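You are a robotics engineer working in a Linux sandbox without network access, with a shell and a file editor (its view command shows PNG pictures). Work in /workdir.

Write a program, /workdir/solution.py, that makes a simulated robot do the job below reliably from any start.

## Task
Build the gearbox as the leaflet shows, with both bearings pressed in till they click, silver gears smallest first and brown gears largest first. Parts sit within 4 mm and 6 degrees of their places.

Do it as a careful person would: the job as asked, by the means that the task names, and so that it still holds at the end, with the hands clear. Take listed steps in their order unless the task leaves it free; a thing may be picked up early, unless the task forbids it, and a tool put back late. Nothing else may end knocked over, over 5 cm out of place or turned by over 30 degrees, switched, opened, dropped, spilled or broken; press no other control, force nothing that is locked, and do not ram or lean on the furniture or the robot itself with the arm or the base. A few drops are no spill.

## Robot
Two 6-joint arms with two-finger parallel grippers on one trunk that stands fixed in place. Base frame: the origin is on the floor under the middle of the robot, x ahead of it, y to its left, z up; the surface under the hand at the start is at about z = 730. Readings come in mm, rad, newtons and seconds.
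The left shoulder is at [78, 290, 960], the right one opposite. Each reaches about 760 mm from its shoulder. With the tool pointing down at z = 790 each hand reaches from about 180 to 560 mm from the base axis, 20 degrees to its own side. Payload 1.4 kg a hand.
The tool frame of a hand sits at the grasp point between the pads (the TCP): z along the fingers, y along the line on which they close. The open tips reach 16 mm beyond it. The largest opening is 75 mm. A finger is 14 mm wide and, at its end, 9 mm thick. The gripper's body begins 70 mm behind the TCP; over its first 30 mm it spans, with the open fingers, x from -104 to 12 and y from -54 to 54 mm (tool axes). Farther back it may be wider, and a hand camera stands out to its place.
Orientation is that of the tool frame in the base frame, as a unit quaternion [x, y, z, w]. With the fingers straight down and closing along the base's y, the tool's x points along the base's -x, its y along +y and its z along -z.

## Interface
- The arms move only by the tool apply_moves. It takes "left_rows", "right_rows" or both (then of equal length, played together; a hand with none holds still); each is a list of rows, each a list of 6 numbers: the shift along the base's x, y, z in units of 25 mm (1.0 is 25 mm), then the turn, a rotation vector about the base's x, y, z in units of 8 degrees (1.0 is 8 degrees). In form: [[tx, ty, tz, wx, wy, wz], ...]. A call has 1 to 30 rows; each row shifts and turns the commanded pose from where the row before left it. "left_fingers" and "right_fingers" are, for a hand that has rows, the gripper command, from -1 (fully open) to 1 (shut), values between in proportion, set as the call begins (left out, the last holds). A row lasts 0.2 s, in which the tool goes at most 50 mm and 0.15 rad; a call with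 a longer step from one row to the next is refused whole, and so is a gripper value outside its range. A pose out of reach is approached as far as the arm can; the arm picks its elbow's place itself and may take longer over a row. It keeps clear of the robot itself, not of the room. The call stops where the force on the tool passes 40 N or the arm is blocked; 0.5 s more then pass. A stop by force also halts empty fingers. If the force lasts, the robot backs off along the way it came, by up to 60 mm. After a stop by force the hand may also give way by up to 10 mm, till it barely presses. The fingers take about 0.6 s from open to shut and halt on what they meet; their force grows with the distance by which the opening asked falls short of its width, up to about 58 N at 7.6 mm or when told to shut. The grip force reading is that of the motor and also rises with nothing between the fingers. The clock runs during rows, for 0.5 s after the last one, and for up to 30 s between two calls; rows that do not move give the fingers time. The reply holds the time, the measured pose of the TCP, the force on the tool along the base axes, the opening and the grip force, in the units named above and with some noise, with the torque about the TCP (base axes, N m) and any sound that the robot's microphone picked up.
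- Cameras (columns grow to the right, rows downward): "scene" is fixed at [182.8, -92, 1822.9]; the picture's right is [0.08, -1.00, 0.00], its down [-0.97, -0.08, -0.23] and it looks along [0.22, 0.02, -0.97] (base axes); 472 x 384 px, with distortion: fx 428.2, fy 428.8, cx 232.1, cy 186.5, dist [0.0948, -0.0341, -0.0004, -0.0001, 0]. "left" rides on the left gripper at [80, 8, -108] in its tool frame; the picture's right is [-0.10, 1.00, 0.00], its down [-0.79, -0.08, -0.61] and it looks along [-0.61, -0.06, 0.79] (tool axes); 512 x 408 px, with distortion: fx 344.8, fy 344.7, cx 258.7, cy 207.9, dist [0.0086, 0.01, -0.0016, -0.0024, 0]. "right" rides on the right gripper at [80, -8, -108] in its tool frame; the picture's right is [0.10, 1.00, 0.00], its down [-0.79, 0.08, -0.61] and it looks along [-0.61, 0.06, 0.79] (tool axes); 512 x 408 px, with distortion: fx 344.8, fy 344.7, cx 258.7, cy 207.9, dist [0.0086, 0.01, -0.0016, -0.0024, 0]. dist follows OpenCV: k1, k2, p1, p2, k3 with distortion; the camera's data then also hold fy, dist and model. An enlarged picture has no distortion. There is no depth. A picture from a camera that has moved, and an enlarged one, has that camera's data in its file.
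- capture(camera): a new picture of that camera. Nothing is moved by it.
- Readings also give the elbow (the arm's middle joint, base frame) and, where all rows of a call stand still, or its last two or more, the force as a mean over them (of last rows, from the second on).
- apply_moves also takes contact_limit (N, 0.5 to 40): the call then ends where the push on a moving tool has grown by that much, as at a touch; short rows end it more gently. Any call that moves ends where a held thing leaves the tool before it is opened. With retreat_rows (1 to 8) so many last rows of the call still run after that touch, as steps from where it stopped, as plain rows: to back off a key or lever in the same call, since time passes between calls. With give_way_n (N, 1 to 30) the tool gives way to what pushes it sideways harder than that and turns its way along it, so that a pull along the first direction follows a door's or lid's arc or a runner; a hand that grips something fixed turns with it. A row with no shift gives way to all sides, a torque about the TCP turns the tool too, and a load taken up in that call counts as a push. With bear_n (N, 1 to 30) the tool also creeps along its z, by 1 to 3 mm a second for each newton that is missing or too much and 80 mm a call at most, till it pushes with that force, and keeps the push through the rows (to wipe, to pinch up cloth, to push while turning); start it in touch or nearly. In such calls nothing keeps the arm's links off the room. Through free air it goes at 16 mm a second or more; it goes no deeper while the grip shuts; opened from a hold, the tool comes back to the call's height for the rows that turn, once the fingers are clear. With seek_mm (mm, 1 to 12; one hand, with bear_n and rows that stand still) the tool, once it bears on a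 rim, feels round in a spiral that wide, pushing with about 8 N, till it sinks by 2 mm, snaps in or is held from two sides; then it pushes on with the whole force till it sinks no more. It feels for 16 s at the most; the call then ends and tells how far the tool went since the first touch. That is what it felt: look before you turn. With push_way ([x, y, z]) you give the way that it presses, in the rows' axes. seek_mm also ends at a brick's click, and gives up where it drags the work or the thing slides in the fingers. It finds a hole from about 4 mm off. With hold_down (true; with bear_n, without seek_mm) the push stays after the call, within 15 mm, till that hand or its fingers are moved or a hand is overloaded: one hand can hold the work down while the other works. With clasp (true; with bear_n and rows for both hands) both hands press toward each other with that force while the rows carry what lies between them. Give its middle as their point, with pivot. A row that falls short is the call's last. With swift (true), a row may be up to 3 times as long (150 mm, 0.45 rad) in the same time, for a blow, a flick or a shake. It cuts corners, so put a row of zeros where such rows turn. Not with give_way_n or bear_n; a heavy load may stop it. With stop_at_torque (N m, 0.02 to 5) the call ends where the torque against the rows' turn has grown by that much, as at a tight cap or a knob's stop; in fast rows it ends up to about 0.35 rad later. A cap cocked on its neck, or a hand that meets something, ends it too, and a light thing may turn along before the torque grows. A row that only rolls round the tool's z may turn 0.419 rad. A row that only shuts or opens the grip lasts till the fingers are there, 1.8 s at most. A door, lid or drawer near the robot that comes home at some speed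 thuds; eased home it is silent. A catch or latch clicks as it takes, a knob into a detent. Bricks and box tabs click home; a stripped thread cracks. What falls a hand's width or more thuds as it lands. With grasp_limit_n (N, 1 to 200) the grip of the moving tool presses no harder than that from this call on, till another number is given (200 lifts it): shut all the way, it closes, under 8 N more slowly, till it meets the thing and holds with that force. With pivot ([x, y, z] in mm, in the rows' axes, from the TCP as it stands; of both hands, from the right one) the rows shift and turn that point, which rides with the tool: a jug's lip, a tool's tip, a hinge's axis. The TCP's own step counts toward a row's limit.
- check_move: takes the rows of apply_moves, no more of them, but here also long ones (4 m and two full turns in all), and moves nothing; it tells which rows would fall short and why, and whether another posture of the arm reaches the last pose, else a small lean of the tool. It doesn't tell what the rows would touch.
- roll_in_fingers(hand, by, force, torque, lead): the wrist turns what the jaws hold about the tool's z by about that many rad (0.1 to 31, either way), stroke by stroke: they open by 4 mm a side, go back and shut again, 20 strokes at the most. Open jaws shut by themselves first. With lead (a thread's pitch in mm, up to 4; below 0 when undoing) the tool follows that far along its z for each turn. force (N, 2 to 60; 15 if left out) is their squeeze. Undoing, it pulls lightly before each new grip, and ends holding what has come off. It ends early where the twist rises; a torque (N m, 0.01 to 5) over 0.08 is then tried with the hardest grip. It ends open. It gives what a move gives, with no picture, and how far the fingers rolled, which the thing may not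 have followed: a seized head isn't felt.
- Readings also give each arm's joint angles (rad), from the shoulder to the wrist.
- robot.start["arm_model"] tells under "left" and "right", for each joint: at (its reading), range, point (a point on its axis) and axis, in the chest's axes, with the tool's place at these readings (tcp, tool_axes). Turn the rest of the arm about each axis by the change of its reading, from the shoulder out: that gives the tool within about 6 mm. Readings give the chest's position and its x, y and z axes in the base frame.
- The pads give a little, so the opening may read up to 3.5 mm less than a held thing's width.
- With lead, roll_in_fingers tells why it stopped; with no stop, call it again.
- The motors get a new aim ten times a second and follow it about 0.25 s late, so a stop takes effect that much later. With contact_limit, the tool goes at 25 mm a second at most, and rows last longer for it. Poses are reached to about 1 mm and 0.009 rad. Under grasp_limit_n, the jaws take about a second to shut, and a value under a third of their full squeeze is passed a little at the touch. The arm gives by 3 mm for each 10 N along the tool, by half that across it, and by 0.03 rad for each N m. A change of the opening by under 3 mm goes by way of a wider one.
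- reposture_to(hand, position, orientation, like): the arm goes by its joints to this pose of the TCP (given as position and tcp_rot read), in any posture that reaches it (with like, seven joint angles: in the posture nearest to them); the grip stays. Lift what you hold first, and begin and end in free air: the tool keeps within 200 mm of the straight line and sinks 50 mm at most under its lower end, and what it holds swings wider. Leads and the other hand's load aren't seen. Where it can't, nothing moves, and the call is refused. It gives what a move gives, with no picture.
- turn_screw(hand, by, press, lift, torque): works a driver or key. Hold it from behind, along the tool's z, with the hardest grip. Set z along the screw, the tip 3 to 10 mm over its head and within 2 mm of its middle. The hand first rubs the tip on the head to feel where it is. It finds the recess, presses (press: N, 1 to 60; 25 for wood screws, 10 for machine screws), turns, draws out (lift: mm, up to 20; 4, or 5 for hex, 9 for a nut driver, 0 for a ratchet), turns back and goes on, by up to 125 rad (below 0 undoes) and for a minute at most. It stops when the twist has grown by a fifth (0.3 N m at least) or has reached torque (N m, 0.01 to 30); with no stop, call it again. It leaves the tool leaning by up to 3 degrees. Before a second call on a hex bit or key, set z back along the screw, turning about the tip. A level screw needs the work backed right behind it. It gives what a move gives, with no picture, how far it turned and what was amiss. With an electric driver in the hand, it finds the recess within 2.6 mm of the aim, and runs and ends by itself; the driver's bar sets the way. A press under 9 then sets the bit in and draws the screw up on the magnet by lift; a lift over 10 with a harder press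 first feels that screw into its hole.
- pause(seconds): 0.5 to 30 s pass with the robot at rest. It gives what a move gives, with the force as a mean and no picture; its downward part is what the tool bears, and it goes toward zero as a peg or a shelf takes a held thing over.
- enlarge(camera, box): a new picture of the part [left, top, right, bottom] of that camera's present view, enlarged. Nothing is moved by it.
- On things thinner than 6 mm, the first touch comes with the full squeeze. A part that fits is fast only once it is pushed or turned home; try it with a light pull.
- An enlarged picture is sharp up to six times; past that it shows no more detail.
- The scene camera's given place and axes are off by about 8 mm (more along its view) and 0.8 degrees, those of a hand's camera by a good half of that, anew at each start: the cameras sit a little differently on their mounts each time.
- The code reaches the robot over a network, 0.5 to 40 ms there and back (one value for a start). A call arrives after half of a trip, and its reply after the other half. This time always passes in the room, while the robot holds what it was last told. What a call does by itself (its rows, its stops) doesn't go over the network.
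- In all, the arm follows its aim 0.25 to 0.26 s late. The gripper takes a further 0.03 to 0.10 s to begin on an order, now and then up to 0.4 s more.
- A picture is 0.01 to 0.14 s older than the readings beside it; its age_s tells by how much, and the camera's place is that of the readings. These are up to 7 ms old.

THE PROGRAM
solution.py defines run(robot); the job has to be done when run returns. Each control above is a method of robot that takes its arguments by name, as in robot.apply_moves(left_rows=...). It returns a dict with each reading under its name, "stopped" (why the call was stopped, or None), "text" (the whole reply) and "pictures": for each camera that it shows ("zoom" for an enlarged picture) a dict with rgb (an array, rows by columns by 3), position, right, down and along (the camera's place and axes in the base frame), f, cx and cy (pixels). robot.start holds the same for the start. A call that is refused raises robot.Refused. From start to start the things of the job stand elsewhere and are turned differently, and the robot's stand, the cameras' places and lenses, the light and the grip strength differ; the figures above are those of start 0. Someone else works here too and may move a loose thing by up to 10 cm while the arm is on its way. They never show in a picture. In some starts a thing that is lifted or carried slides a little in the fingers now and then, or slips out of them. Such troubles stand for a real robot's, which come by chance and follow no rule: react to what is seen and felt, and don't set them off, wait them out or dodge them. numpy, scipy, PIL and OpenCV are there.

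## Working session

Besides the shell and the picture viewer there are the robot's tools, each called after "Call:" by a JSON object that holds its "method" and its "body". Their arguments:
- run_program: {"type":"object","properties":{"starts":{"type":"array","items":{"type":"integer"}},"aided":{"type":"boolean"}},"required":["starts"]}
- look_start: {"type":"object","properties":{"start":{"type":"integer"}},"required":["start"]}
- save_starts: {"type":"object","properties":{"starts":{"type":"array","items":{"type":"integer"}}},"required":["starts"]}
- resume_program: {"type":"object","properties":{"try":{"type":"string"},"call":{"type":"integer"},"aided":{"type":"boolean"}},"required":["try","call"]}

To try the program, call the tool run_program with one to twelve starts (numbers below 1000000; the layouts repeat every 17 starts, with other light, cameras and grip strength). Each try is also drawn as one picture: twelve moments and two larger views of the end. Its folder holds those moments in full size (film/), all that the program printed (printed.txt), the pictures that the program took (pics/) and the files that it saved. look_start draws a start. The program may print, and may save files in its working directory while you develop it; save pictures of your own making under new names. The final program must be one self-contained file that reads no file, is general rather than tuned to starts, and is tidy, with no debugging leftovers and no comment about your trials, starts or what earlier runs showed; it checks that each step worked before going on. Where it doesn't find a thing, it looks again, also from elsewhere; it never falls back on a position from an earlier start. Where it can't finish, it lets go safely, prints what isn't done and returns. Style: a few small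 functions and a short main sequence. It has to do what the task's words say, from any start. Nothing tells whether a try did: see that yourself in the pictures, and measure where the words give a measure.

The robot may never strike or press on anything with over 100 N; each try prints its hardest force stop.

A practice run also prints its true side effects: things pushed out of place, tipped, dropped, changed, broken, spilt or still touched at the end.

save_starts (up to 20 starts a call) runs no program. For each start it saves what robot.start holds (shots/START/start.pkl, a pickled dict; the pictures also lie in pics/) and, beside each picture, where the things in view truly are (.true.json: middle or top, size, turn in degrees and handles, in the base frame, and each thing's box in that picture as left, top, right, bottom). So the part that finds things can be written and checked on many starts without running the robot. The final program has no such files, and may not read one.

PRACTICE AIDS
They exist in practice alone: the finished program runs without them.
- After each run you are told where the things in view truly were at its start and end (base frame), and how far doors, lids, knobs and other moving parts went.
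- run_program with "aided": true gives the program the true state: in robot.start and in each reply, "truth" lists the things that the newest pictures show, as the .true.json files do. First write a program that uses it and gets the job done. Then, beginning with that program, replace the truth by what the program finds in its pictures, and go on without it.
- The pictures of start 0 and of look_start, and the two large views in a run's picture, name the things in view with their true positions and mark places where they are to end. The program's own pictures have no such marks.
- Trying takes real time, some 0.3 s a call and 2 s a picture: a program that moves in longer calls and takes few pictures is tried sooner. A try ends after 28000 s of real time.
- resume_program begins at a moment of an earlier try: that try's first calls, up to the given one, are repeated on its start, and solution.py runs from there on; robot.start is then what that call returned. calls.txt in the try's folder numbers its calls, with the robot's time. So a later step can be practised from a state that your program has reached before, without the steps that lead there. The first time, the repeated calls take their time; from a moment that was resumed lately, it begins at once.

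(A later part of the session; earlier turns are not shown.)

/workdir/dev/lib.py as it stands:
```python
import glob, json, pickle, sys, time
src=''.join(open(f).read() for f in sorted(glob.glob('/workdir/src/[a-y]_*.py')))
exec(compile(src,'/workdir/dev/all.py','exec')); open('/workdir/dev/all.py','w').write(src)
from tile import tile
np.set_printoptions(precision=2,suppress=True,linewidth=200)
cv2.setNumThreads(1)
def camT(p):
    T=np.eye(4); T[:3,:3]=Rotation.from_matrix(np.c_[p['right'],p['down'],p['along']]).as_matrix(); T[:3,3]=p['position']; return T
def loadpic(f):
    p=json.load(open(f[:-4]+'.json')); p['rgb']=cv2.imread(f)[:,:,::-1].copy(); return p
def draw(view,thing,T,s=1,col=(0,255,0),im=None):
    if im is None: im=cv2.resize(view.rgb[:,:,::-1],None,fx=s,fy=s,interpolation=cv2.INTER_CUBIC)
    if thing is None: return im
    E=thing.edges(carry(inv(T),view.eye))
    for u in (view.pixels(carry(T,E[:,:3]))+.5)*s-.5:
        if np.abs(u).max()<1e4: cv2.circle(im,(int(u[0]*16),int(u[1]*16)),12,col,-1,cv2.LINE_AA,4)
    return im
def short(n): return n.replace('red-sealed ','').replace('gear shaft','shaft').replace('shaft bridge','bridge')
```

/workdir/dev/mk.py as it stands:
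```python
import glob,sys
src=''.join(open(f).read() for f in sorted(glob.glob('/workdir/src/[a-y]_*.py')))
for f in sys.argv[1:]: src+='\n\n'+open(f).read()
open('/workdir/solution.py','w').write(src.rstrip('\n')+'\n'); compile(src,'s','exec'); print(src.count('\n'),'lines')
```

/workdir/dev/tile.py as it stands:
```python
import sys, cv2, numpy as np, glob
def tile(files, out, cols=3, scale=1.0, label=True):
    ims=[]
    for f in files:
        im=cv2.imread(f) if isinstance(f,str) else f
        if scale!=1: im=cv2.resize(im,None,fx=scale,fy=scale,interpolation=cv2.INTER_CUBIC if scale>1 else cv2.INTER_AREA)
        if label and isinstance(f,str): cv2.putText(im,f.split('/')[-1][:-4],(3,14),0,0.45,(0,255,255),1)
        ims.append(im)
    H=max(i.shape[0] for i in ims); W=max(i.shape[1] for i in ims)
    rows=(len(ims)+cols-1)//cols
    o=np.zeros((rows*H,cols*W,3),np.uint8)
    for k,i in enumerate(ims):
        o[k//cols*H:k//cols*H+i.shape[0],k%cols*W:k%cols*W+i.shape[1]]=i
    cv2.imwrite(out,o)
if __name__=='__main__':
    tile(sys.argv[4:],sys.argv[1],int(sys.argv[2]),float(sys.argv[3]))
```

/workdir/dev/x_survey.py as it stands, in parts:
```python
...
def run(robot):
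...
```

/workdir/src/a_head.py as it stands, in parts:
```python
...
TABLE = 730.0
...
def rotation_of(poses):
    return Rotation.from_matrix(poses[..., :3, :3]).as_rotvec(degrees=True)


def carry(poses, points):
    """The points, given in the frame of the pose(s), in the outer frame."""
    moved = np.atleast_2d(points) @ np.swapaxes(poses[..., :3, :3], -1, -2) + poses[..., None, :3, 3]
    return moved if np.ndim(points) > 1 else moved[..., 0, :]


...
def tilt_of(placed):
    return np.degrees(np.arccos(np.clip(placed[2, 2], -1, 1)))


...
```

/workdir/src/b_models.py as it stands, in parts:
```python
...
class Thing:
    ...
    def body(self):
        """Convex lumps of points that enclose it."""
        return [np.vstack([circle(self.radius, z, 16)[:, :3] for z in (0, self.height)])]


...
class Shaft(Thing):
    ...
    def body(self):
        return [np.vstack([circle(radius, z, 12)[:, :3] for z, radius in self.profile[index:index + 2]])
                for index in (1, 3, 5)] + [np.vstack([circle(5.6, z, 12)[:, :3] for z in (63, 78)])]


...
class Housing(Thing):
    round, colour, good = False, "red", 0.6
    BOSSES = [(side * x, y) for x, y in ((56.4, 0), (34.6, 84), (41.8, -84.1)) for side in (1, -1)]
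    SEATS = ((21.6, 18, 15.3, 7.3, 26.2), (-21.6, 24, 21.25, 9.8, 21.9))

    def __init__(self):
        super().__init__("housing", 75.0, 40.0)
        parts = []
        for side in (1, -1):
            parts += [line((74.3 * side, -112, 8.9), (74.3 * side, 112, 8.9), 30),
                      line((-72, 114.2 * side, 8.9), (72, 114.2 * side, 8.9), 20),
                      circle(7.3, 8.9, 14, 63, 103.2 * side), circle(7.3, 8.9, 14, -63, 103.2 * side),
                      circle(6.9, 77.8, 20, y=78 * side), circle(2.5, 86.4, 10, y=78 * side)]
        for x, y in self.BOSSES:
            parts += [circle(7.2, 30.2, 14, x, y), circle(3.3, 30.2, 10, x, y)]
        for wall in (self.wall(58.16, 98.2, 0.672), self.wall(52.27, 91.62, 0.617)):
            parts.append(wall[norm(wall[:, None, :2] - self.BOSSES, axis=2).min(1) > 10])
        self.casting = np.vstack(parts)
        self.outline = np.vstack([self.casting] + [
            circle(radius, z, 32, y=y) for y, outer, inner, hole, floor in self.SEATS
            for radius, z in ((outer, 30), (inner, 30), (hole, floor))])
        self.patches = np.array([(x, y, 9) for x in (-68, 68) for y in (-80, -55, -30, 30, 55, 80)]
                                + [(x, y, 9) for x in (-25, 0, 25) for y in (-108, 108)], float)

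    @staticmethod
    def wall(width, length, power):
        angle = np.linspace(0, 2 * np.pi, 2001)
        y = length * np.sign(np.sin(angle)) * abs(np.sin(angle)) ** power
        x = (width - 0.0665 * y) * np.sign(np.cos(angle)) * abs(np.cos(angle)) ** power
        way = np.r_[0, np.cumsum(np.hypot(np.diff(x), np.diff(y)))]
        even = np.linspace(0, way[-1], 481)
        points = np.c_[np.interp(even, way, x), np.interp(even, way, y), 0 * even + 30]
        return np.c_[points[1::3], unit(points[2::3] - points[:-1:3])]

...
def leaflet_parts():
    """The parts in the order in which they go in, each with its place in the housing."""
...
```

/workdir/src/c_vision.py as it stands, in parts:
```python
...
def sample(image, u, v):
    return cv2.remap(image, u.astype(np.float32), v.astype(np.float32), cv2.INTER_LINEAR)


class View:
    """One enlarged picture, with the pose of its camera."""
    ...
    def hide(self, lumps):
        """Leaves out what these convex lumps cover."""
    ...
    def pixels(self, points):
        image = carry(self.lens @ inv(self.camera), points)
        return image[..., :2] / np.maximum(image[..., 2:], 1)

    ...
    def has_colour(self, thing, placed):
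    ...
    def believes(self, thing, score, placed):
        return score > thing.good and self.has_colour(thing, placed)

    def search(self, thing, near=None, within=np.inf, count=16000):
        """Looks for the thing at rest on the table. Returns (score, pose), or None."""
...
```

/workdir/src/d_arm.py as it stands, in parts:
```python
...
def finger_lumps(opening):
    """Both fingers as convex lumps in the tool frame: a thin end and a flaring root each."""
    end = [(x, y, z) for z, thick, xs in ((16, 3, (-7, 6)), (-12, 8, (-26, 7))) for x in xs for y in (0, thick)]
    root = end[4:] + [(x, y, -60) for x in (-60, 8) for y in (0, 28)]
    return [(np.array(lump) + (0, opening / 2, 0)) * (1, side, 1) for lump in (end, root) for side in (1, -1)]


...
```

```bash
cd /workdir/dev; cat >> lib.py <<'E'
def unpack(e,w=None):
    v=View(dict(rgb=cv2.imdecode(e['jpg'],1),f=e['f'],cx=e['cx'],cy=e['cy']),e['camera']); v.hide([carry(e['tool'],l) for l in finger_lumps(e['w'])]); return v
def shade(v,im):
    s=im.shape[1]/v.shown.shape[1]; c=cv2.findContours((v.shown>0).astype(np.uint8),cv2.RETR_LIST,cv2.CHAIN_APPROX_SIMPLE)[0]
    return cv2.drawContours(im,[(k*s).astype(int) for k in c],-1,(255,128,0),1)
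E
cat > v2.py <<'E'
from lib import *
H=Housing(); H.good=.2; H.has=None; ims=[]
for run in('012_start0','012_start11'):
  L=[e for e in pickle.load(open(f'../runs/{run}/log.pkl','rb'))['log'] if e['tag']=='H']
  for e in (L[0],L[1],L[3]):
    v=unpack(e); v.has_colour=lambda *a:True; r=v.search(H); print(r and(r[0],r[1][:3,3],rotation_of(r[1]),View.has_colour(v,H,r[1])),v.faint)
    ims.append(shade(v,draw(v,H if r else None,r and r[1])))
tile(ims,'t.png',3,1)
E
python3 v2.py
```

```text
(np.float32(0.763256), array([377.92, -17.74, 731.83]), array([-2.5 ,  0.55,  0.6 ]), np.False_) 0.006000000052154064
(np.float32(0.74194986), array([378.7 , -18.91, 730.76]), array([-2.3 ,  0.39,  0.51]), np.False_) 0.006000000052154064
(np.float32(0.7060033), array([377.8 , -11.28, 730.29]), array([-0.9 , -0.16, -0.08]), np.False_) 0.006000000052154064
(np.float32(0.6285456), array([ 483.28, -132.42,  748.69]), array([-1.43, -3.9 , -2.42]), np.True_) 0.004978089593350887
(np.float32(0.7430908), array([ 489.06, -132.95,  738.98]), array([-0.03, -0.08, -1.75]), np.False_) 0.006000000052154064
(np.float32(0.7867708), array([ 467.76, -117.24,  724.03]), array([-1.24,  2.9 ,  1.84]), np.False_) 0.00586887588724494
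```

View /workdir/dev/t.png

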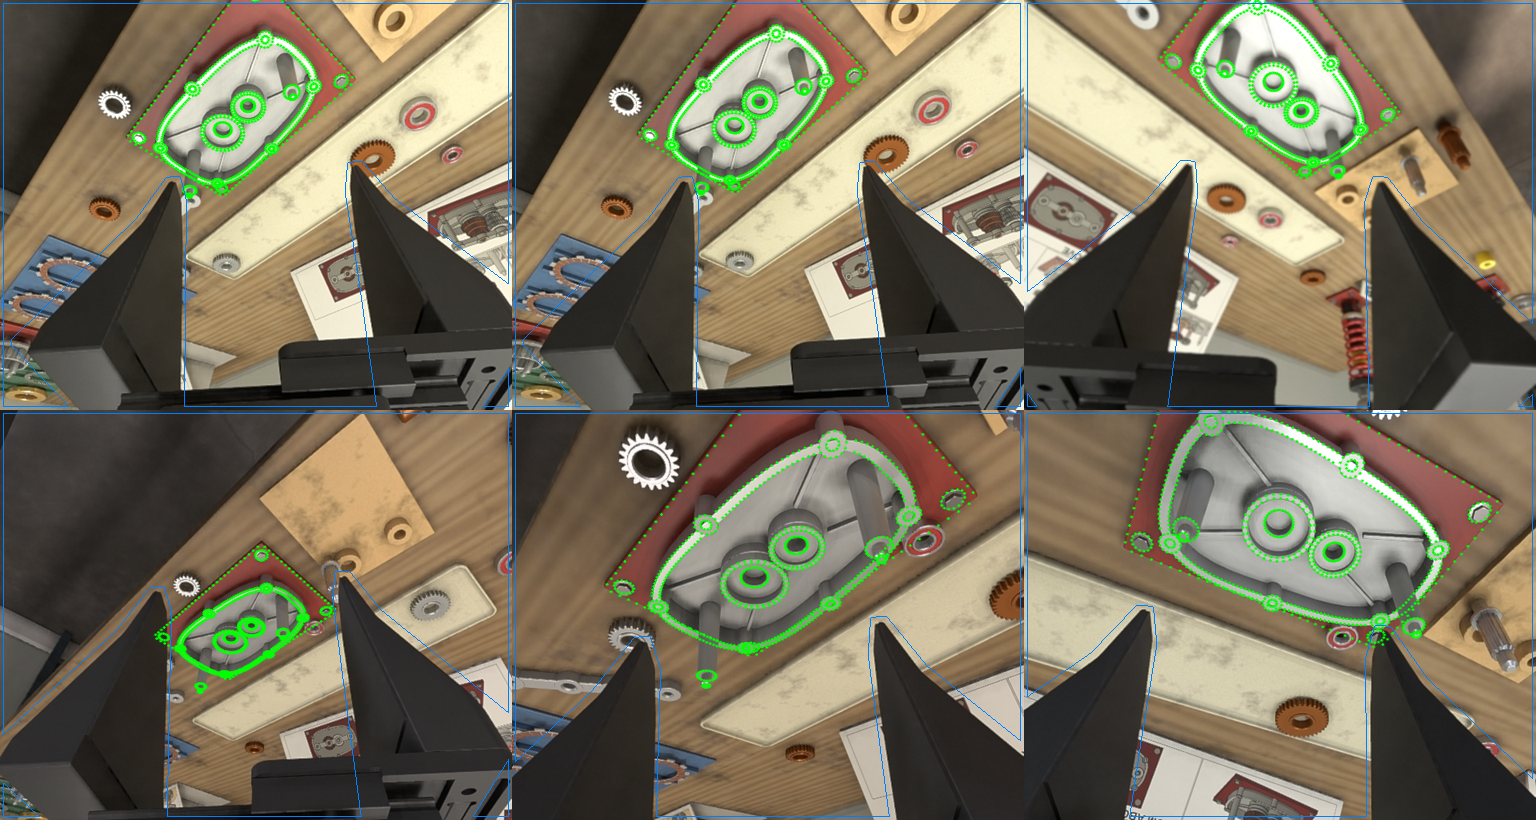

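```bash
cd /workdir; python3 - <<'E'
s=open('src/b_models.py').read()
s=s.replace('round, colour, good = False, "red", 0.6','round, good = False, 0.5')
a=s.index("        self.patches = np.array([(x, y, 9) for x in (-68"); b=s.index("    @staticmethod\n    def wall")
s=s[:a]+"\n"+s[b:]
open('src/b_models.py','w').write(s)
s=open('src/c_vision.py').read()
s=s.replace("return score > thing.good and self.has_colour(thing, placed)","return score > thing.good and (thing.colour is None or self.has_colour(thing, placed))")
open('src/c_vision.py','w').write(s)
E
python3 dev/mk.py dev/x_survey.py
```

```text
608 lines
```

Call:
{"method": "run_program", "body": {"starts": [2,5,6,7,8,10,11,12,14]}}

```text
start 2: the program ran to its end; ended at 43 s after 43 calls; force stops 0; side effects: none; picture: runs/013_start2/film.png
truly, at the start (base frame, mm): silver gear shaft middle [422.0, 342.0, 769.0], turned 71.0 degrees; small silver gear middle [527.0, 212.0, 740.0], turned 144.0 degrees; medium silver gear middle [381.0, -83.0, 736.0], turned 148.0 degrees; large silver gear middle [227.0, 121.0, 736.0], turned 13.0 degrees; brown gear shaft middle [319.0, 325.0, 777.0], turned -7.0 degrees; large brown gear middle [500.0, 86.0, 740.0], turned 68.0 degrees; medium brown gear middle [484.0, 307.0, 740.0], turned -9.0 degrees; small brown gear middle [574.0, -20.0, 736.0], turned 52.0 degrees; shaft bridge middle [248.0, -149.0, 736.0], turned -90.0 degrees; small red-sealed bearing middle [489.0, 427.0, 734.0], turned -154.0 degrees; large red-sealed bearing middle [411.0, 141.0, 741.0], turned -100.0 degrees; shaft block middle [304.0, 337.0, 742.0], turned -98.0 degrees; long gear tray middle [495.0, 95.0, 735.0], turned -90.0 degrees; cork clutch disc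 middle [318.0, -335.0, 744.0], turned -90.0 degrees; black spring cap middle [390.0, 560.0, 739.0], turned -90.0 degrees; cork clutch disc middle [462.0, -335.0, 744.0], turned -62.0 degrees
truly, at the end (base frame, mm): silver gear shaft middle [422.0, 342.0, 769.0], turned 71.0 degrees; small silver gear middle [527.0, 212.0, 740.0], turned 144.0 degrees; medium silver gear middle [381.0, -83.0, 736.0], turned 148.0 degrees; large silver gear middle [227.0, 121.0, 736.0], turned 13.0 degrees; brown gear shaft middle [319.0, 325.0, 777.0], turned -7.0 degrees; large brown gear middle [500.0, 86.0, 740.0], turned 68.0 degrees; medium brown gear middle [484.0, 307.0, 740.0], turned -9.0 degrees; small brown gear middle [574.0, -20.0, 736.0], turned 52.0 degrees; shaft bridge middle [248.0, -149.0, 736.0], turned -90.0 degrees; small red-sealed bearing middle [489.0, 427.0, 734.0], turned -154.0 degrees; large red-sealed bearing middle [411.0, 141.0, 741.0], turned -100.0 degrees; cork clutch disc middle [318.0, -335.0, 744.0], turned -90.0 degrees; shaft block middle [304.0, 337.0, 742.0], turned -98.0 degrees; ribbed drain board middle [390.0, -407.0, 736.0], turned -90.0 degrees; cork clutch disc middle [462.0, -335.0, 744.0], turned -62.0 degrees; cork clutch disc middle [318.0, -479.0, 744.0], turned -76.0 degrees
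left True [  75.8     8.25 -111.75]
left 0.6992020606994629 None
left 0.9831464290618896 None
left 0.36305809020996094 None
right True [  75.99   -7.2  -109.94]
right 0.5366542339324951 (np.float32(0.69692713), array([309.6 ,  73.68, 717.41]), array([-1.92,  2.69,  1.12]))
[-12.9   -9.32   6.73] [-0.26 -3.29 -0.04]
right 0.5832705497741699 (np.float32(0.75637794), array([314.97,  72.49, 736.4 ]), array([0.41, 0.07, 0.94]))
[-18.52  -6.7    0.61] [-0.55 -3.   -0.04]
42.7

start 5: the program ran to its end; ended at 53 s after 61 calls; force stops 0; side effects: none; picture: runs/013_start5/film.png
truly, at the start (base frame, mm): silver gear shaft middle [450.0, 55.0, 746.0], turned 74.0 degrees; small silver gear middle [250.0, 279.0, 736.0], turned 58.0 degrees; medium silver gear middle [301.0, -304.0, 736.0], turned 152.0 degrees; large silver gear middle [510.0, -290.0, 740.0], turned 103.0 degrees; brown gear shaft middle [311.0, -167.0, 777.0], turned -44.0 degrees; large brown gear middle [495.0, 92.0, 740.0], turned 114.0 degrees; medium brown gear middle [465.0, 172.0, 740.0], turned 60.0 degrees; small brown gear middle [487.0, -47.0, 740.0], turned 12.0 degrees; shaft bridge middle [231.0, -162.0, 736.0], turned 93.0 degrees; small red-sealed bearing middle [225.0, 203.0, 734.0], turned 145.0 degrees; large red-sealed bearing middle [226.0, 32.0, 736.0], turned -75.0 degrees; yellow bump stop middle [290.0, 430.0, 741.0], turned -90.0 degrees; black spring cap middle [390.0, 410.0, 739.0], turned -90.0 degrees; spring collar middle [290.0, 660.0, 739.0], turned -90.0 degrees; red shock spring middle [460.0, 650.0, 787.0], turned -90.0 degrees; long gear tray middle [498.0, -71.0, 735.0], turned -89.0 degrees
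truly, at the end (base frame, mm): silver gear shaft middle [450.0, 55.0, 746.0], turned 74.0 degrees; small silver gear middle [250.0, 279.0, 736.0], turned 58.0 degrees; medium silver gear middle [301.0, -304.0, 736.0], turned 152.0 degrees; large silver gear middle [510.0, -290.0, 740.0], turned 103.0 degrees; brown gear shaft middle [311.0, -167.0, 777.0], turned -44.0 degrees; large brown gear middle [495.0, 92.0, 740.0], turned 114.0 degrees; medium brown gear middle [465.0, 172.0, 740.0], turned 60.0 degrees; small brown gear middle [487.0, -47.0, 740.0], turned 12.0 degrees; shaft bridge middle [231.0, -162.0, 736.0], turned 93.0 degrees; small red-sealed bearing middle [225.0, 203.0, 734.0], turned 145.0 degrees; large red-sealed bearing middle [226.0, 32.0, 736.0], turned -75.0 degrees; cork clutch disc middle [318.0, -485.0, 744.0], turned -90.0 degrees; yellow bump stop middle [290.0, 430.0, 741.0], turned -90.0 degrees; black spring cap middle [390.0, 410.0, 739.0], turned -90.0 degrees; cork clutch disc middle [462.0, -485.0, 744.0], turned -62.0 degrees; spring collar middle [290.0, 660.0, 739.0], turned -90.0 degrees
left True [  83.14   10.35 -114.39]
left 0.30799317359924316 (np.float32(0.7370327), array([336.04, -76.77, 729.17]), array([-1.79, -1.54,  1.91]))
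[ 7.24 -8.19  5.98] [0.31 2.34 0.02]
left 0.7005486488342285 (np.float32(0.82476926), array([327.55, -78.56, 730.99]), array([ 0.  , -0.07,  1.96]))
[15.99 -6.38  5.  ] [0.26 2.38 0.02]
right True [  80.39   -8.43 -106.99]
right 0.40929651260375977 (np.float32(0.8152288), array([322.91, -53.56, 730.73]), array([ 0.44, -0.26,  0.95]))
[ 14.07 -21.56  -0.31] [-0.19  0.47 -0.  ]
53.2

start 6: the program ran to its end; ended at 54 s after 61 calls; force stops 0; side effects: none; picture: runs/013_start6/film.png
truly, at the start (base frame, mm): silver gear shaft middle [609.0, 208.0, 773.0], turned -156.0 degrees; small silver gear middle [573.0, -141.0, 740.0], turned 139.0 degrees; medium silver gear middle [467.0, -42.0, 739.0], turned -34.0 degrees; large silver gear middle [548.0, 68.0, 740.0], turned 91.0 degrees; brown gear shaft middle [288.0, -148.0, 769.0], turned 175.0 degrees; large brown gear middle [371.0, -196.0, 736.0], turned -114.0 degrees; medium brown gear middle [398.0, 342.0, 736.0], turned -178.0 degrees; small brown gear middle [528.0, -297.0, 736.0], turned -99.0 degrees; shaft bridge middle [445.0, -245.0, 736.0], turned -97.0 degrees; small red-sealed bearing middle [478.0, 333.0, 734.0], turned -119.0 degrees; large red-sealed bearing middle [454.0, 24.0, 743.0], turned 70.0 degrees; shaft block middle [375.0, 203.0, 742.0], turned -90.0 degrees; long gear tray middle [571.0, 20.0, 735.0], turned -88.0 degrees; cork clutch disc middle [368.0, -435.0, 744.0], turned -90.0 degrees; cork clutch disc middle [512.0, -435.0, 744.0], turned -62.0 degrees
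truly, at the end (base frame, mm): silver gear shaft middle [609.0, 208.0, 773.0], turned -156.0 degrees; small silver gear middle [573.0, -141.0, 740.0], turned 139.0 degrees; medium silver gear middle [467.0, -42.0, 739.0], turned -34.0 degrees; large silver gear middle [548.0, 68.0, 740.0], turned 91.0 degrees; brown gear shaft middle [288.0, -148.0, 769.0], turned 175.0 degrees; large brown gear middle [371.0, -196.0, 736.0], turned -114.0 degrees; medium brown gear middle [398.0, 342.0, 736.0], turned -178.0 degrees; small brown gear middle [528.0, -297.0, 736.0], turned -99.0 degrees; shaft bridge middle [445.0, -245.0, 736.0], turned -97.0 degrees; small red-sealed bearing middle [478.0, 333.0, 734.0], turned -119.0 degrees; large red-sealed bearing middle [454.0, 24.0, 743.0], turned 70.0 degrees; cork clutch disc middle [368.0, -435.0, 744.0], turned -90.0 degrees; cork clutch disc middle [512.0, -435.0, 744.0], turned -62.0 degrees; ribbed drain board middle [440.0, -507.0, 736.0], turned -90.0 degrees; black spring cap middle [440.0, 460.0, 739.0], turned -90.0 degrees; cork clutch disc middle [368.0, -579.0, 744.0], turned -76.0 degrees
left True [  80.      6.72 -103.37]
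left 0.5714437961578369 (np.float32(0.7427696), array([377.96, -10.48, 737.01]), array([-1.95, -0.04,  1.39]))
[ 0.28 -9.1  -3.84] [1.46 1.3  0.  ]
left 0.5080873966217041 (np.float32(0.8205018), array([374.07, -14.26, 729.87]), array([0.05, 0.09, 1.15]))
[ 3.82 -5.13 -3.8 ] [1.48 1.19 0.  ]
right True [  80.58   -8.83 -112.29]
right 0.5324139595031738 (np.float32(0.80083185), array([374.2 ,  24.18, 731.04]), array([ 5.  , -1.54, -4.36]))
[  9.99 -16.78   3.73] [-2.47  4.61 -0.06]
54.4

start 7: the program ran to its end; ended at 55 s after 61 calls; force stops 0; side effects: none; picture: runs/013_start7/film.png
truly, at the start (base frame, mm): silver gear shaft middle [599.0, 296.0, 769.0], turned -142.0 degrees; small silver gear middle [559.0, 34.0, 740.0], turned -139.0 degrees; medium silver gear middle [374.0, -203.0, 736.0], turned 43.0 degrees; large silver gear middle [611.0, 108.0, 740.0], turned 50.0 degrees; brown gear shaft middle [615.0, 242.0, 769.0], turned -27.0 degrees; large brown gear middle [321.0, 36.0, 736.0], turned -9.0 degrees; medium brown gear middle [490.0, 273.0, 736.0], turned 142.0 degrees; small brown gear middle [383.0, -356.0, 736.0], turned -162.0 degrees; shaft bridge middle [497.0, -273.0, 736.0], turned -92.0 degrees; small red-sealed bearing middle [347.0, -117.0, 741.0], turned -105.0 degrees; large red-sealed bearing middle [330.0, 178.0, 741.0], turned 74.0 degrees; shaft block middle [425.0, 153.0, 742.0], turned -90.0 degrees; yellow bump stop middle [390.0, 430.0, 741.0], turned -90.0 degrees; black spring cap middle [490.0, 410.0, 739.0], turned -90.0 degrees; long gear tray middle [606.0, -108.0, 735.0], turned -87.0 degrees
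truly, at the end (base frame, mm): silver gear shaft middle [599.0, 296.0, 769.0], turned -142.0 degrees; small silver gear middle [559.0, 34.0, 740.0], turned -139.0 degrees; medium silver gear middle [374.0, -203.0, 736.0], turned 43.0 degrees; large silver gear middle [611.0, 108.0, 740.0], turned 50.0 degrees; brown gear shaft middle [615.0, 242.0, 769.0], turned -27.0 degrees; large brown gear middle [321.0, 36.0, 736.0], turned -9.0 degrees; medium brown gear middle [490.0, 273.0, 736.0], turned 142.0 degrees; small brown gear middle [383.0, -356.0, 736.0], turned -162.0 degrees; shaft bridge middle [497.0, -273.0, 736.0], turned -92.0 degrees; small red-sealed bearing middle [347.0, -117.0, 741.0], turned -105.0 degrees; large red-sealed bearing middle [330.0, 178.0, 741.0], turned 74.0 degrees; cork clutch disc middle [418.0, -485.0, 744.0], turned -90.0 degrees; yellow bump stop middle [390.0, 430.0, 741.0], turned -90.0 degrees; cork clutch disc middle [562.0, -485.0, 744.0], turned -62.0 degrees; ribbed drain board middle [490.0, -557.0, 736.0], turned -90.0 degrees; cork clutch disc middle [418.0, -629.0, 744.0], turned -76.0 degrees
left True [ 78.81  10.68 -95.69]
left 0.6636903285980225 (np.float32(0.69739383), array([418.51, -60.24, 744.18]), array([-1.59,  1.02,  2.01]))
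[ -4.56  -7.41 -12.14] [ 1.87  0.29 -0.01]
left 0.4890906810760498 (np.float32(0.78921694), array([414.2 , -61.46, 731.73]), array([-0.33,  0.18,  1.93]))
[ -0.91  -7.45 -13.69] [ 2.23  0.4  -0.02]
right True [  79.71   -7.95 -112.04]
right 0.7607526779174805 (np.float32(0.77775383), array([418.49, -49.05, 725.45]), array([1.51, 1.13, 1.45]))
[-4.14 -5.76  4.55] [-1.88 -0.11  0.01]
54.9

start 8: the program ran to its end; ended at 54 s after 61 calls; force stops 0; side effects: none; picture: runs/013_start8/film.png
truly, at the start (base frame, mm): silver gear shaft middle [461.0, 260.0, 769.0], turned -103.0 degrees; small silver gear middle [508.0, 276.0, 736.0], turned 102.0 degrees; medium silver gear middle [724.0, -264.0, 736.0], turned -143.0 degrees; large silver gear middle [461.0, -186.0, 740.0], turned -59.0 degrees; brown gear shaft middle [474.0, 328.0, 769.0], turned -106.0 degrees; large brown gear middle [597.0, -65.0, 740.0], turned 151.0 degrees; medium brown gear middle [591.0, -148.0, 740.0], turned 124.0 degrees; small brown gear middle [575.0, 79.0, 740.0], turned -6.0 degrees; shaft bridge middle [401.0, -289.0, 736.0], turned -12.0 degrees; small red-sealed bearing middle [427.0, 199.0, 742.0], turned -19.0 degrees; large red-sealed bearing middle [351.0, -188.0, 740.0], turned 45.0 degrees; shaft block middle [425.0, 153.0, 742.0], turned -90.0 degrees; cork clutch disc middle [418.0, -485.0, 744.0], turned -90.0 degrees; cork clutch disc middle [418.0, -629.0, 744.0], turned -76.0 degrees; ribbed drain board middle [490.0, -557.0, 736.0], turned -90.0 degrees; cork clutch disc middle [562.0, -485.0, 744.0], turned -62.0 degrees
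truly, at the end (base frame, mm): silver gear shaft middle [461.0, 260.0, 769.0], turned -103.0 degrees; small silver gear middle [508.0, 276.0, 736.0], turned 102.0 degrees; medium silver gear middle [724.0, -264.0, 736.0], turned -143.0 degrees; large silver gear middle [461.0, -186.0, 740.0], turned -59.0 degrees; brown gear shaft middle [474.0, 328.0, 769.0], turned -106.0 degrees; large brown gear middle [597.0, -65.0, 740.0], turned 151.0 degrees; medium brown gear middle [591.0, -148.0, 740.0], turned 124.0 degrees; small brown gear middle [575.0, 79.0, 740.0], turned -6.0 degrees; shaft bridge middle [401.0, -289.0, 736.0], turned -12.0 degrees; small red-sealed bearing middle [427.0, 199.0, 742.0], turned -19.0 degrees; large red-sealed bearing middle [351.0, -188.0, 740.0], turned 45.0 degrees; cork clutch disc middle [418.0, -485.0, 744.0], turned -90.0 degrees; yellow bump stop middle [390.0, 430.0, 741.0], turned -90.0 degrees; cork clutch disc middle [562.0, -485.0, 744.0], turned -62.0 degrees; ribbed drain board middle [490.0, -557.0, 736.0], turned -90.0 degrees; black spring cap middle [490.0, 410.0, 739.0], turned -90.0 degrees
left True [  79.69    6.95 -109.84]
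left 1.0992178916931152 (np.float32(0.6918856), array([419.02, -34.93, 718.47]), array([2.23, 2.27, 0.41]))
[-10.98  10.51   2.37] [-0.23 -3.18  0.04]
left 0.426771879196167 (np.float32(0.7770695), array([417.21, -38.05, 730.93]), array([-0.19,  0.06,  0.27]))
[-9.36 12.95  1.57] [-0.05 -3.09  0.04]
right True [  79.9    -4.78 -105.58]
right 0.6835658550262451 (np.float32(0.762239), array([431.66, -51.11, 734.11]), array([ 0.35, -1.77,  1.65]))
[-6.21 17.53 -2.63] [ 0.74  1.65 -0.  ]
53.6

start 10: the program ran to its end; ended at 54 s after 61 calls; force stops 0; side effects: none; picture: runs/013_start10/film.png
truly, at the start (base frame, mm): silver gear shaft middle [588.0, -52.0, 769.0], turned -160.0 degrees; small silver gear middle [361.0, 247.0, 736.0], turned 50.0 degrees; medium silver gear middle [375.0, -395.0, 736.0], turned -141.0 degrees; large silver gear middle [496.0, -194.0, 740.0], turned -9.0 degrees; brown gear shaft middle [441.0, -100.0, 746.0], turned -134.0 degrees; large brown gear middle [525.0, 26.0, 740.0], turned 151.0 degrees; medium brown gear middle [502.0, -111.0, 740.0], turned 153.0 degrees; small brown gear middle [416.0, -41.0, 740.0], turned 19.0 degrees; shaft bridge middle [263.0, -281.0, 736.0], turned -55.0 degrees; small red-sealed bearing middle [601.0, 202.0, 734.0], turned -93.0 degrees; large red-sealed bearing middle [277.0, 120.0, 744.0], turned 142.0 degrees; yellow bump stop middle [290.0, 380.0, 741.0], turned -90.0 degrees; black spring cap middle [390.0, 360.0, 739.0], turned -90.0 degrees; red shock spring middle [460.0, 600.0, 787.0], turned -90.0 degrees; spring collar middle [290.0, 610.0, 739.0], turned -90.0 degrees; cork clutch disc middle [318.0, -535.0, 744.0], turned -90.0 degrees
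truly, at the end (base frame, mm): silver gear shaft middle [588.0, -52.0, 769.0], turned -160.0 degrees; small silver gear middle [361.0, 247.0, 736.0], turned 50.0 degrees; medium silver gear middle [375.0, -395.0, 736.0], turned -141.0 degrees; large silver gear middle [496.0, -194.0, 740.0], turned -9.0 degrees; brown gear shaft middle [441.0, -100.0, 746.0], turned -134.0 degrees; large brown gear middle [525.0, 26.0, 740.0], turned 151.0 degrees; medium brown gear middle [502.0, -111.0, 740.0], turned 153.0 degrees; small brown gear middle [416.0, -41.0, 740.0], turned 19.0 degrees; shaft bridge middle [263.0, -281.0, 736.0], turned -55.0 degrees; small red-sealed bearing middle [601.0, 202.0, 734.0], turned -93.0 degrees; large red-sealed bearing middle [277.0, 120.0, 744.0], turned 142.0 degrees; cork clutch disc middle [318.0, -535.0, 744.0], turned -90.0 degrees; yellow bump stop middle [290.0, 380.0, 741.0], turned -90.0 degrees; spring collar middle [290.0, 610.0, 739.0], turned -90.0 degrees; black spring cap middle [390.0, 360.0, 739.0], turned -90.0 degrees; cork clutch disc middle [462.0, -535.0, 744.0], turned -62.0 degrees
left True [  76.24    9.84 -104.6 ]
left 0.8299479484558105 (np.float32(0.70930445), array([ 311.89, -120.92,  743.53]), array([-3.04,  0.98, -0.12]))
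[ -4.38 -13.8   -2.95] [ 2.95  1.23 -0.03]
left 0.5581583976745605 (np.float32(0.80222774), array([ 311.07, -121.66,  732.64]), array([-0.74, -0.08, -0.06]))
[ -3.29 -15.75  -4.94] [ 3.29  1.89 -0.04]
right True [  81.82   -7.46 -107.29]
right 0.6963577270507812 (np.float32(0.7888666), array([321.73, -97.21, 732.23]), array([ 2.06,  0.45, -1.09]))
[-11.41 -16.13  -1.03] [-1.94  0.84  0.01]
53.7

start 11: the program ran to its end; ended at 57 s after 61 calls; force stops 0; side effects: none; picture: runs/013_start11/film.png
truly, at the start (base frame, mm): silver gear shaft middle [471.0, 53.0, 777.0], turned -177.0 degrees; small silver gear middle [377.0, -103.0, 736.0], turned -129.0 degrees; medium silver gear middle [446.0, -264.0, 736.0], turned 12.0 degrees; large silver gear middle [625.0, 104.0, 740.0], turned 18.0 degrees; brown gear shaft middle [397.0, 229.0, 742.0], turned 13.0 degrees; large brown gear middle [666.0, -8.0, 740.0], turned 22.0 degrees; medium brown gear middle [490.0, 278.0, 736.0], turned -83.0 degrees; small brown gear middle [757.0, -365.0, 736.0], turned 42.0 degrees; shaft bridge middle [452.0, -364.0, 736.0], turned 29.0 degrees; small red-sealed bearing middle [548.0, -31.0, 742.0], turned -102.0 degrees; large red-sealed bearing middle [629.0, 209.0, 736.0], turned 34.0 degrees; yellow bump stop middle [440.0, 380.0, 741.0], turned -90.0 degrees; spring collar middle [440.0, 610.0, 739.0], turned -90.0 degrees; black spring cap middle [540.0, 360.0, 739.0], turned -90.0 degrees; shaft block middle [444.0, 103.0, 742.0], turned -94.0 degrees; long gear tray middle [645.0, -105.0, 735.0], turned -90.0 degrees
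truly, at the end (base frame, mm): silver gear shaft middle [471.0, 53.0, 777.0], turned -177.0 degrees; small silver gear middle [377.0, -103.0, 736.0], turned -129.0 degrees; medium silver gear middle [446.0, -264.0, 736.0], turned 12.0 degrees; large silver gear middle [625.0, 104.0, 740.0], turned 18.0 degrees; brown gear shaft middle [397.0, 229.0, 742.0], turned 13.0 degrees; large brown gear middle [666.0, -8.0, 740.0], turned 22.0 degrees; medium brown gear middle [490.0, 278.0, 736.0], turned -83.0 degrees; small brown gear middle [757.0, -365.0, 736.0], turned 42.0 degrees; shaft bridge middle [452.0, -364.0, 736.0], turned 29.0 degrees; small red-sealed bearing middle [548.0, -31.0, 742.0], turned -102.0 degrees; large red-sealed bearing middle [629.0, 209.0, 736.0], turned 34.0 degrees; cork clutch disc middle [468.0, -535.0, 744.0], turned -90.0 degrees; cork clutch disc middle [612.0, -535.0, 744.0], turned -62.0 degrees; ribbed drain board middle [540.0, -607.0, 736.0], turned -90.0 degrees; cork clutch disc middle [468.0, -679.0, 744.0], turned -76.0 degrees; yellow bump stop middle [440.0, 380.0, 741.0], turned -90.0 degrees
left True [  83.23   11.7  -107.73]
left 0.4715089797973633 (np.float32(0.64502484), array([ 483.5 , -132.48,  748.44]), array([-1.48, -3.89, -2.48]))
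[17.18 -7.16 -1.77] [-1.34  3.95  0.05]
left 0.49028873443603516 (np.float32(0.7379008), array([ 488.56, -131.56,  739.33]), array([ 0.04, -0.13, -1.69]))
[ 12.53  -7.97 -10.97] [-1.45  4.01  0.04]
right True [  80.75   -1.83 -110.13]
right 0.515385627746582 (np.float32(0.7514461), array([ 469.  , -117.79,  724.21]), array([-1.23,  2.78,  1.88]))
[  4.41 -19.33   3.22] [ 0.24 -3.03 -0.03]
56.5

start 12: the program ran to its end; ended at 50 s after 61 calls; force stops 0; side effects: none; picture: runs/013_start12/film.png
truly, at the start (base frame, mm): silver gear shaft middle [313.0, 171.0, 748.0], turned -3.0 degrees; small silver gear middle [631.0, -44.0, 736.0], turned -93.0 degrees; medium silver gear middle [632.0, -290.0, 736.0], turned -178.0 degrees; large silver gear middle [324.0, -149.0, 736.0], turned 152.0 degrees; brown gear shaft middle [389.0, -117.0, 777.0], turned -6.0 degrees; large brown gear middle [543.0, -34.0, 740.0], turned -175.0 degrees; medium brown gear middle [555.0, 221.0, 740.0], turned 128.0 degrees; small brown gear middle [575.0, -127.0, 740.0], turned 92.0 degrees; shaft bridge middle [365.0, -220.0, 736.0], turned -14.0 degrees; small red-sealed bearing middle [584.0, 313.0, 734.0], turned 3.0 degrees; large red-sealed bearing middle [433.0, 313.0, 736.0], turned -56.0 degrees; cork clutch disc middle [368.0, -435.0, 744.0], turned -90.0 degrees; shaft block middle [375.0, 203.0, 742.0], turned -90.0 degrees; cork clutch disc middle [368.0, -579.0, 744.0], turned -76.0 degrees; ribbed drain board middle [440.0, -507.0, 736.0], turned -90.0 degrees; cork clutch disc middle [512.0, -435.0, 744.0], turned -62.0 degrees
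truly, at the end (base frame, mm): silver gear shaft middle [313.0, 171.0, 748.0], turned -3.0 degrees; small silver gear middle [631.0, -44.0, 736.0], turned -93.0 degrees; medium silver gear middle [632.0, -290.0, 736.0], turned -178.0 degrees; large silver gear middle [324.0, -149.0, 736.0], turned 152.0 degrees; brown gear shaft middle [389.0, -117.0, 777.0], turned -6.0 degrees; large brown gear middle [543.0, -34.0, 740.0], turned -175.0 degrees; medium brown gear middle [555.0, 221.0, 740.0], turned 128.0 degrees; small brown gear middle [575.0, -127.0, 740.0], turned 92.0 degrees; shaft bridge middle [365.0, -220.0, 736.0], turned -14.0 degrees; small red-sealed bearing middle [584.0, 313.0, 734.0], turned 3.0 degrees; large red-sealed bearing middle [433.0, 313.0, 736.0], turned -56.0 degrees; cork clutch disc middle [368.0, -435.0, 744.0], turned -90.0 degrees; yellow bump stop middle [340.0, 480.0, 741.0], turned -90.0 degrees; black spring cap middle [440.0, 460.0, 739.0], turned -90.0 degrees; cork clutch disc middle [512.0, -435.0, 744.0], turned -62.0 degrees; ribbed drain board middle [440.0, -507.0, 736.0], turned -90.0 degrees
left True [  76.97   12.36 -106.06]
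left 0.7632315158843994 (np.float32(0.77135277), array([367.31,  -4.22, 730.81]), array([ 1.28, -0.09, -6.4 ]))
[ 0.75  5.93 -2.64] [-1.07 -0.72 -0.  ]
left 0.5218183994293213 (np.float32(0.816179), array([374.04,  -2.08, 730.24]), array([-0.19,  0.41, -6.07]))
[-7.49  3.18 -3.13] [-0.65 -0.89 -0.01]
right True [  85.84   -8.61 -110.22]
right 0.3496408462524414 (np.float32(0.74877286), array([373.48,  11.05, 725.96]), array([2.23, 0.51, 0.34]))
[-8.07 -7.04  4.91] [-1.96  1.17  0.01]
50.4

start 14: the program ran to its end; ended at 54 s after 61 calls; force stops 0; side effects: none; picture: runs/013_start14/film.png
truly, at the start (base frame, mm): silver gear shaft middle [430.0, -49.0, 747.0], turned -111.0 degrees; small silver gear middle [451.0, 245.0, 736.0], turned -95.0 degrees; medium silver gear middle [490.0, -226.0, 740.0], turned 37.0 degrees; large silver gear middle [257.0, -256.0, 736.0], turned -40.0 degrees; brown gear shaft middle [577.0, -16.0, 769.0], turned -147.0 degrees; large brown gear middle [499.0, 132.0, 740.0], turned -71.0 degrees; medium brown gear middle [226.0, 48.0, 736.0], turned -160.0 degrees; small brown gear middle [490.0, -65.0, 740.0], turned 154.0 degrees; shaft bridge middle [285.0, -189.0, 736.0], turned 177.0 degrees; small red-sealed bearing middle [413.0, -108.0, 738.0], turned -180.0 degrees; large red-sealed bearing middle [442.0, 307.0, 736.0], turned -88.0 degrees; shaft block middle [325.0, 153.0, 742.0], turned -90.0 degrees; long gear tray middle [509.0, -81.0, 735.0], turned -88.0 degrees; black spring cap middle [390.0, 410.0, 739.0], turned -90.0 degrees; cork clutch disc middle [318.0, -485.0, 744.0], turned -90.0 degrees; gearbox leaflet middle [731.0, 38.0, 863.0], turned -89.0 degrees
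truly, at the end (base frame, mm): silver gear shaft middle [430.0, -49.0, 747.0], turned -111.0 degrees; small silver gear middle [451.0, 245.0, 736.0], turned -95.0 degrees; medium silver gear middle [490.0, -226.0, 740.0], turned 37.0 degrees; large silver gear middle [257.0, -256.0, 736.0], turned -40.0 degrees; brown gear shaft middle [577.0, -16.0, 769.0], turned -147.0 degrees; large brown gear middle [499.0, 132.0, 740.0], turned -71.0 degrees; medium brown gear middle [226.0, 48.0, 736.0], turned -160.0 degrees; small brown gear middle [490.0, -65.0, 740.0], turned 154.0 degrees; shaft bridge middle [285.0, -189.0, 736.0], turned 177.0 degrees; small red-sealed bearing middle [413.0, -108.0, 738.0], turned -180.0 degrees; large red-sealed bearing middle [442.0, 307.0, 736.0], turned -88.0 degrees; cork clutch disc middle [318.0, -485.0, 744.0], turned -90.0 degrees; black spring cap middle [390.0, 410.0, 739.0], turned -90.0 degrees; cork clutch disc middle [462.0, -485.0, 744.0], turned -62.0 degrees; ribbed drain board middle [390.0, -557.0, 736.0], turned -90.0 degrees; cork clutch disc middle [318.0, -629.0, 744.0], turned -76.0 degrees
left True [  80.5     7.47 -107.43]
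left 0.7330307960510254 (np.float32(0.7098762), array([319.25, -59.62, 728.96]), array([-0.45, -0.87, -4.24]))
[ 3.99 -2.23  2.26] [-0.19  0.96  0.  ]
left 0.6367154121398926 (np.float32(0.78110015), array([324.96, -63.06, 730.88]), array([-0.12,  0.31, -4.32]))
[-2.85  0.83  1.29] [0.13 0.86 0.01]
right False [  79.75   -8.7  -105.82]
right 0.7362663745880127 (np.float32(0.7674952), array([329.66, -31.18, 739.8 ]), array([ 3.44, -3.12,  5.17]))
[  0.32 -15.38  -5.55] [-0.6   4.6  -0.09]
53.6
```

```bash
cd /workdir/dev; cat truths.py | head -20; ls ../runs/013_start5; cat >> lib.py <<'E'
def truth(layout):
    T={}
    for f in glob.glob(f'/workdir/shots/{layout%17}/pics/*.true.json'):
        d=json.load(open(f)); d=d if isinstance(d,list) else d.get('things',d)
        for t in d: T[short(t['name'])]=t
    return T
E
python3 - <<'E'
import sys; sys.path.insert(0,'/workdir/dev')
from lib import *
for l in range(17):
    T=truth(l); print(l,[p.name for p in leaflet_parts() if p.name not in T],end='; ')
E
```

```text
import json
names=set()
for s in range(17):
    T={}
    for c in ('scene','left','right'):
        for t in json.load(open(f'shots/{s}/pics/000_{c}.true.json'))['things']:
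            T[t['name']]=t
    print('---',s)
    out=[]
    for n in sorted(T):
        t=T[n]; names.add(n)
        if any(k in n for k in('gear','bearing','shaft')):
            out.append(f"{n.replace(' gear','').replace('red-sealed ','')[:14]}:{[int(x) for x in t['centre']]}"+(f" yaw{int(t['yaw'])}" if 'bridge' in n or t['tilt'] else '')+(f" TILT{t['tilt']}" if t['tilt'] else ''))
    print('; '.join(out))
print(names)
calls.txt
film
film.png
log.pkl
pics
printed.txt
solution.py
0 []; 1 ['silver shaft']; 2 []; 3 []; 4 []; 5 []; 6 []; 7 []; 8 []; 9 []; 10 []; 11 []; 12 []; 13 []; 14 []; 15 []; 16 []; 
```

```bash
cd /workdir/dev; cat > v3.py <<'E'
from lib import *
from multiprocessing import Pool
W=int(sys.argv[1]); only=sys.argv[2] if len(sys.argv)>2 else ''
def job(run):
    s=int(run.split('start')[1]); T=truth(s); d=pickle.load(open(run+'/log.pkl','rb')); out=[]
    Ht=np.array(T['shaft block']['centre']) if 0 else None
    for i,e in enumerate(d['log']):
        if e['tag']=='H' or e['tag'][2]!=W: continue
        v=unpack(e)
        for th in leaflet_parts():
            if only not in th.name: continue
            c=np.array(T[th.name]['centre']); u=v.pixels(c); m=th.radius*v.f/norm(c-v.eye)
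            inview=(u>m).all() and (u<np.array([512,410])-m).all() and v.shown[int(u[1]),int(u[0])]>0
            cand=[]; th.good=.3
            def bel(t,sc,pl):
                uu,vv=v.pixels(carry(pl,t.patches)).T[:,None]; col=np.median(sample(v.rgb,uu,vv)[0],0)
                cand.append(dict(score=float(sc),pose=pl,col=col,colok=v.has_colour(t,pl),err=carry(pl,t.middle)-c,low=carry(pl,np.vstack(t.body()))[:,2].min()-TABLE,tilt=tilt_of(pl))); return False
            v.believes=bel; t0=time.time(); v.search(th)
            out.append(dict(run=run,s=s,i=i,name=th.name,inview=inview,cand=cand,t=time.time()-t0,u=u))
    return out
if __name__=='__main__':
    R=sum(Pool(2).map(job,sorted(glob.glob('../runs/013_*'))),[]); pickle.dump(R,open(f'R{W}.pkl','wb'))
E
cat > v3r.py <<'E'
from lib import *
R=pickle.load(open(f'R{sys.argv[1]}.pkl','rb')); print('time per run',sum(r['t'] for r in R)/9)
for th in leaflet_parts():
    rs=[r for r in R if r['name']==th.name]
    if not rs: continue
    tp={};fp=[];miss=[]
    for r in rs:
        g=[c for c in r['cand'] if norm(c['err'][:2])<32]; b=max(g,key=lambda c:c['score']*(1 if c['colok'] else .01),default=None)
        if b and b['score']>tp.get(r['s'],0) and b['colok']: tp[r['s']]=b['score']
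        if r['inview'] and (b is None or not b['colok'] or b['score']<th.good): miss.append(f"{r['s']}/{r['i']}:"+('-' if b is None else '%.2f'%b['score']+('' if b['colok'] else 'c')))
        fp+=[(c['score'],r['s'],r['i']) for c in r['cand'] if norm(c['err'][:2])>=32 and c['colok']]
    fp.sort(reverse=True); print(th.name,'best',' '.join('%.2f'%tp.get(s,0) for s in(2,5,6,7,8,10,11,12,14)),'| FP',' '.join('%.2f(%d/%d)'%f for f in fp[:3]),'| miss',len(miss),'of',sum(r['inview'] for r in rs),' '.join(miss))
E
time python3 v3.py 260; python3 v3r.py 260
```

```text
time per run 40.588006840811836
small bearing best 0.00 0.99 0.97 0.98 0.95 0.95 0.95 0.98 0.95 | FP 0.53(11/8) 0.52(7/15) 0.51(8/2) | miss 1 of 10 11/2:-
large bearing best 0.00 0.99 0.91 0.99 0.99 0.99 0.95 0.99 0.97 | FP 0.28(11/19) | miss 0 of 7 
silver shaft best 0.00 0.00 0.36 0.50 0.45 0.42 0.38 0.50 0.00 | FP 0.73(7/15) 0.72(7/12) 0.71(8/15) | miss 10 of 11 10/6:0.42 12/2:0.46 12/12:0.50 14/4:- 14/17:- 5/4:- 5/10:- 6/8:0.36 7/8:0.45 8/10:0.45
brown shaft best 0.00 0.54 0.48 0.49 0.00 0.48 0.52 0.52 0.50 | FP 0.59(8/10) 0.36(14/8) 0.36(14/8) | miss 6 of 10 10/4:0.48 12/17:0.43 14/6:0.46 6/15:0.48 7/8:0.49 8/10:-
large brown gear best 0.66 0.81 0.80 0.93 0.62 0.69 0.62 0.77 0.77 | FP 0.59(10/19) 0.55(10/19) 0.52(10/6) | miss 1 of 7 11/4:-
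small silver gear best 0.00 0.90 0.72 0.82 0.80 0.00 0.87 0.77 0.87 | FP 0.57(2/13) 0.57(10/23) 0.57(10/23) | miss 0 of 9 
medium brown gear best 0.00 0.79 0.67 0.82 0.80 0.83 0.00 0.74 0.92 | FP 0.60(6/23) 0.59(6/15) 0.58(14/8) | miss 0 of 7 
medium silver gear best 0.75 0.91 0.82 0.91 0.70 0.94 0.87 0.80 0.67 | FP 0.62(11/15) 0.56(11/2) 0.55(11/2) | miss 3 of 10 14/17:- 2/7:- 6/4:-
small brown gear best 0.74 0.74 0.75 0.83 0.68 0.00 0.59 0.72 0.84 | FP 0.75(5/6) 0.52(6/23) 0.49(10/19) | miss 1 of 9 10/4:-
large silver gear best 0.00 0.83 0.80 0.70 0.93 0.90 0.66 0.92 0.93 | FP 0.53(2/13) 0.53(5/25) 0.49(2/13) | miss 1 of 9 11/10:-
bridge best 0.91 0.00 0.00 0.86 0.85 0.89 0.85 0.84 0.89 | FP 0.71(2/15) 0.68(6/23) 0.65(14/15) | miss 3 of 9 14/15:- 5/15:- 6/23:-
real	3m16.584s
user	5m46.663s
sys	0m24.017s
```

```bash
cd /workdir/dev; cat > v3v.py <<'E'
from lib import *
R=pickle.load(open(f'R{sys.argv[1]}.pkl','rb')); P={p.name:p for p in leaflet_parts()}; ims=[]
for a in sys.argv[2:]:
    n,s,i=a.split('/'); r=[r for r in R if r['name']==n.replace('_',' ') and r['s']==int(s) and r['i']==int(i)][0]
    v=unpack(pickle.load(open(r['run']+'/log.pkl','rb'))['log'][int(i)]); im=draw(v,None,None)
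    for c,col in zip(sorted(r['cand'],key=lambda c:-c['score'])[:1],((0,255,0),(255,0,255))): draw(v,P[r['name']],c['pose'],1,col,im); cv2.putText(im,'%.2f low%.0f tilt%.0f'%(c['score'],c['low'],c['tilt']),(3,32),0,.5,col,1)
    cv2.putText(im,a,(3,14),0,.5,(0,255,255),1); ims.append(im)
tile(ims,'t.png',4,.78)
E
python3 v3v.py 260 silver_shaft/7/15 silver_shaft/14/4 silver_shaft/5/4 silver_shaft/6/8 brown_shaft/8/10 large_brown_gear/11/4 medium_silver_gear/2/7 small_brown_gear/5/6 bridge/5/15 bridge/6/23 bridge/2/15 small_brown_gear/10/4
```

```text
(no output)
```

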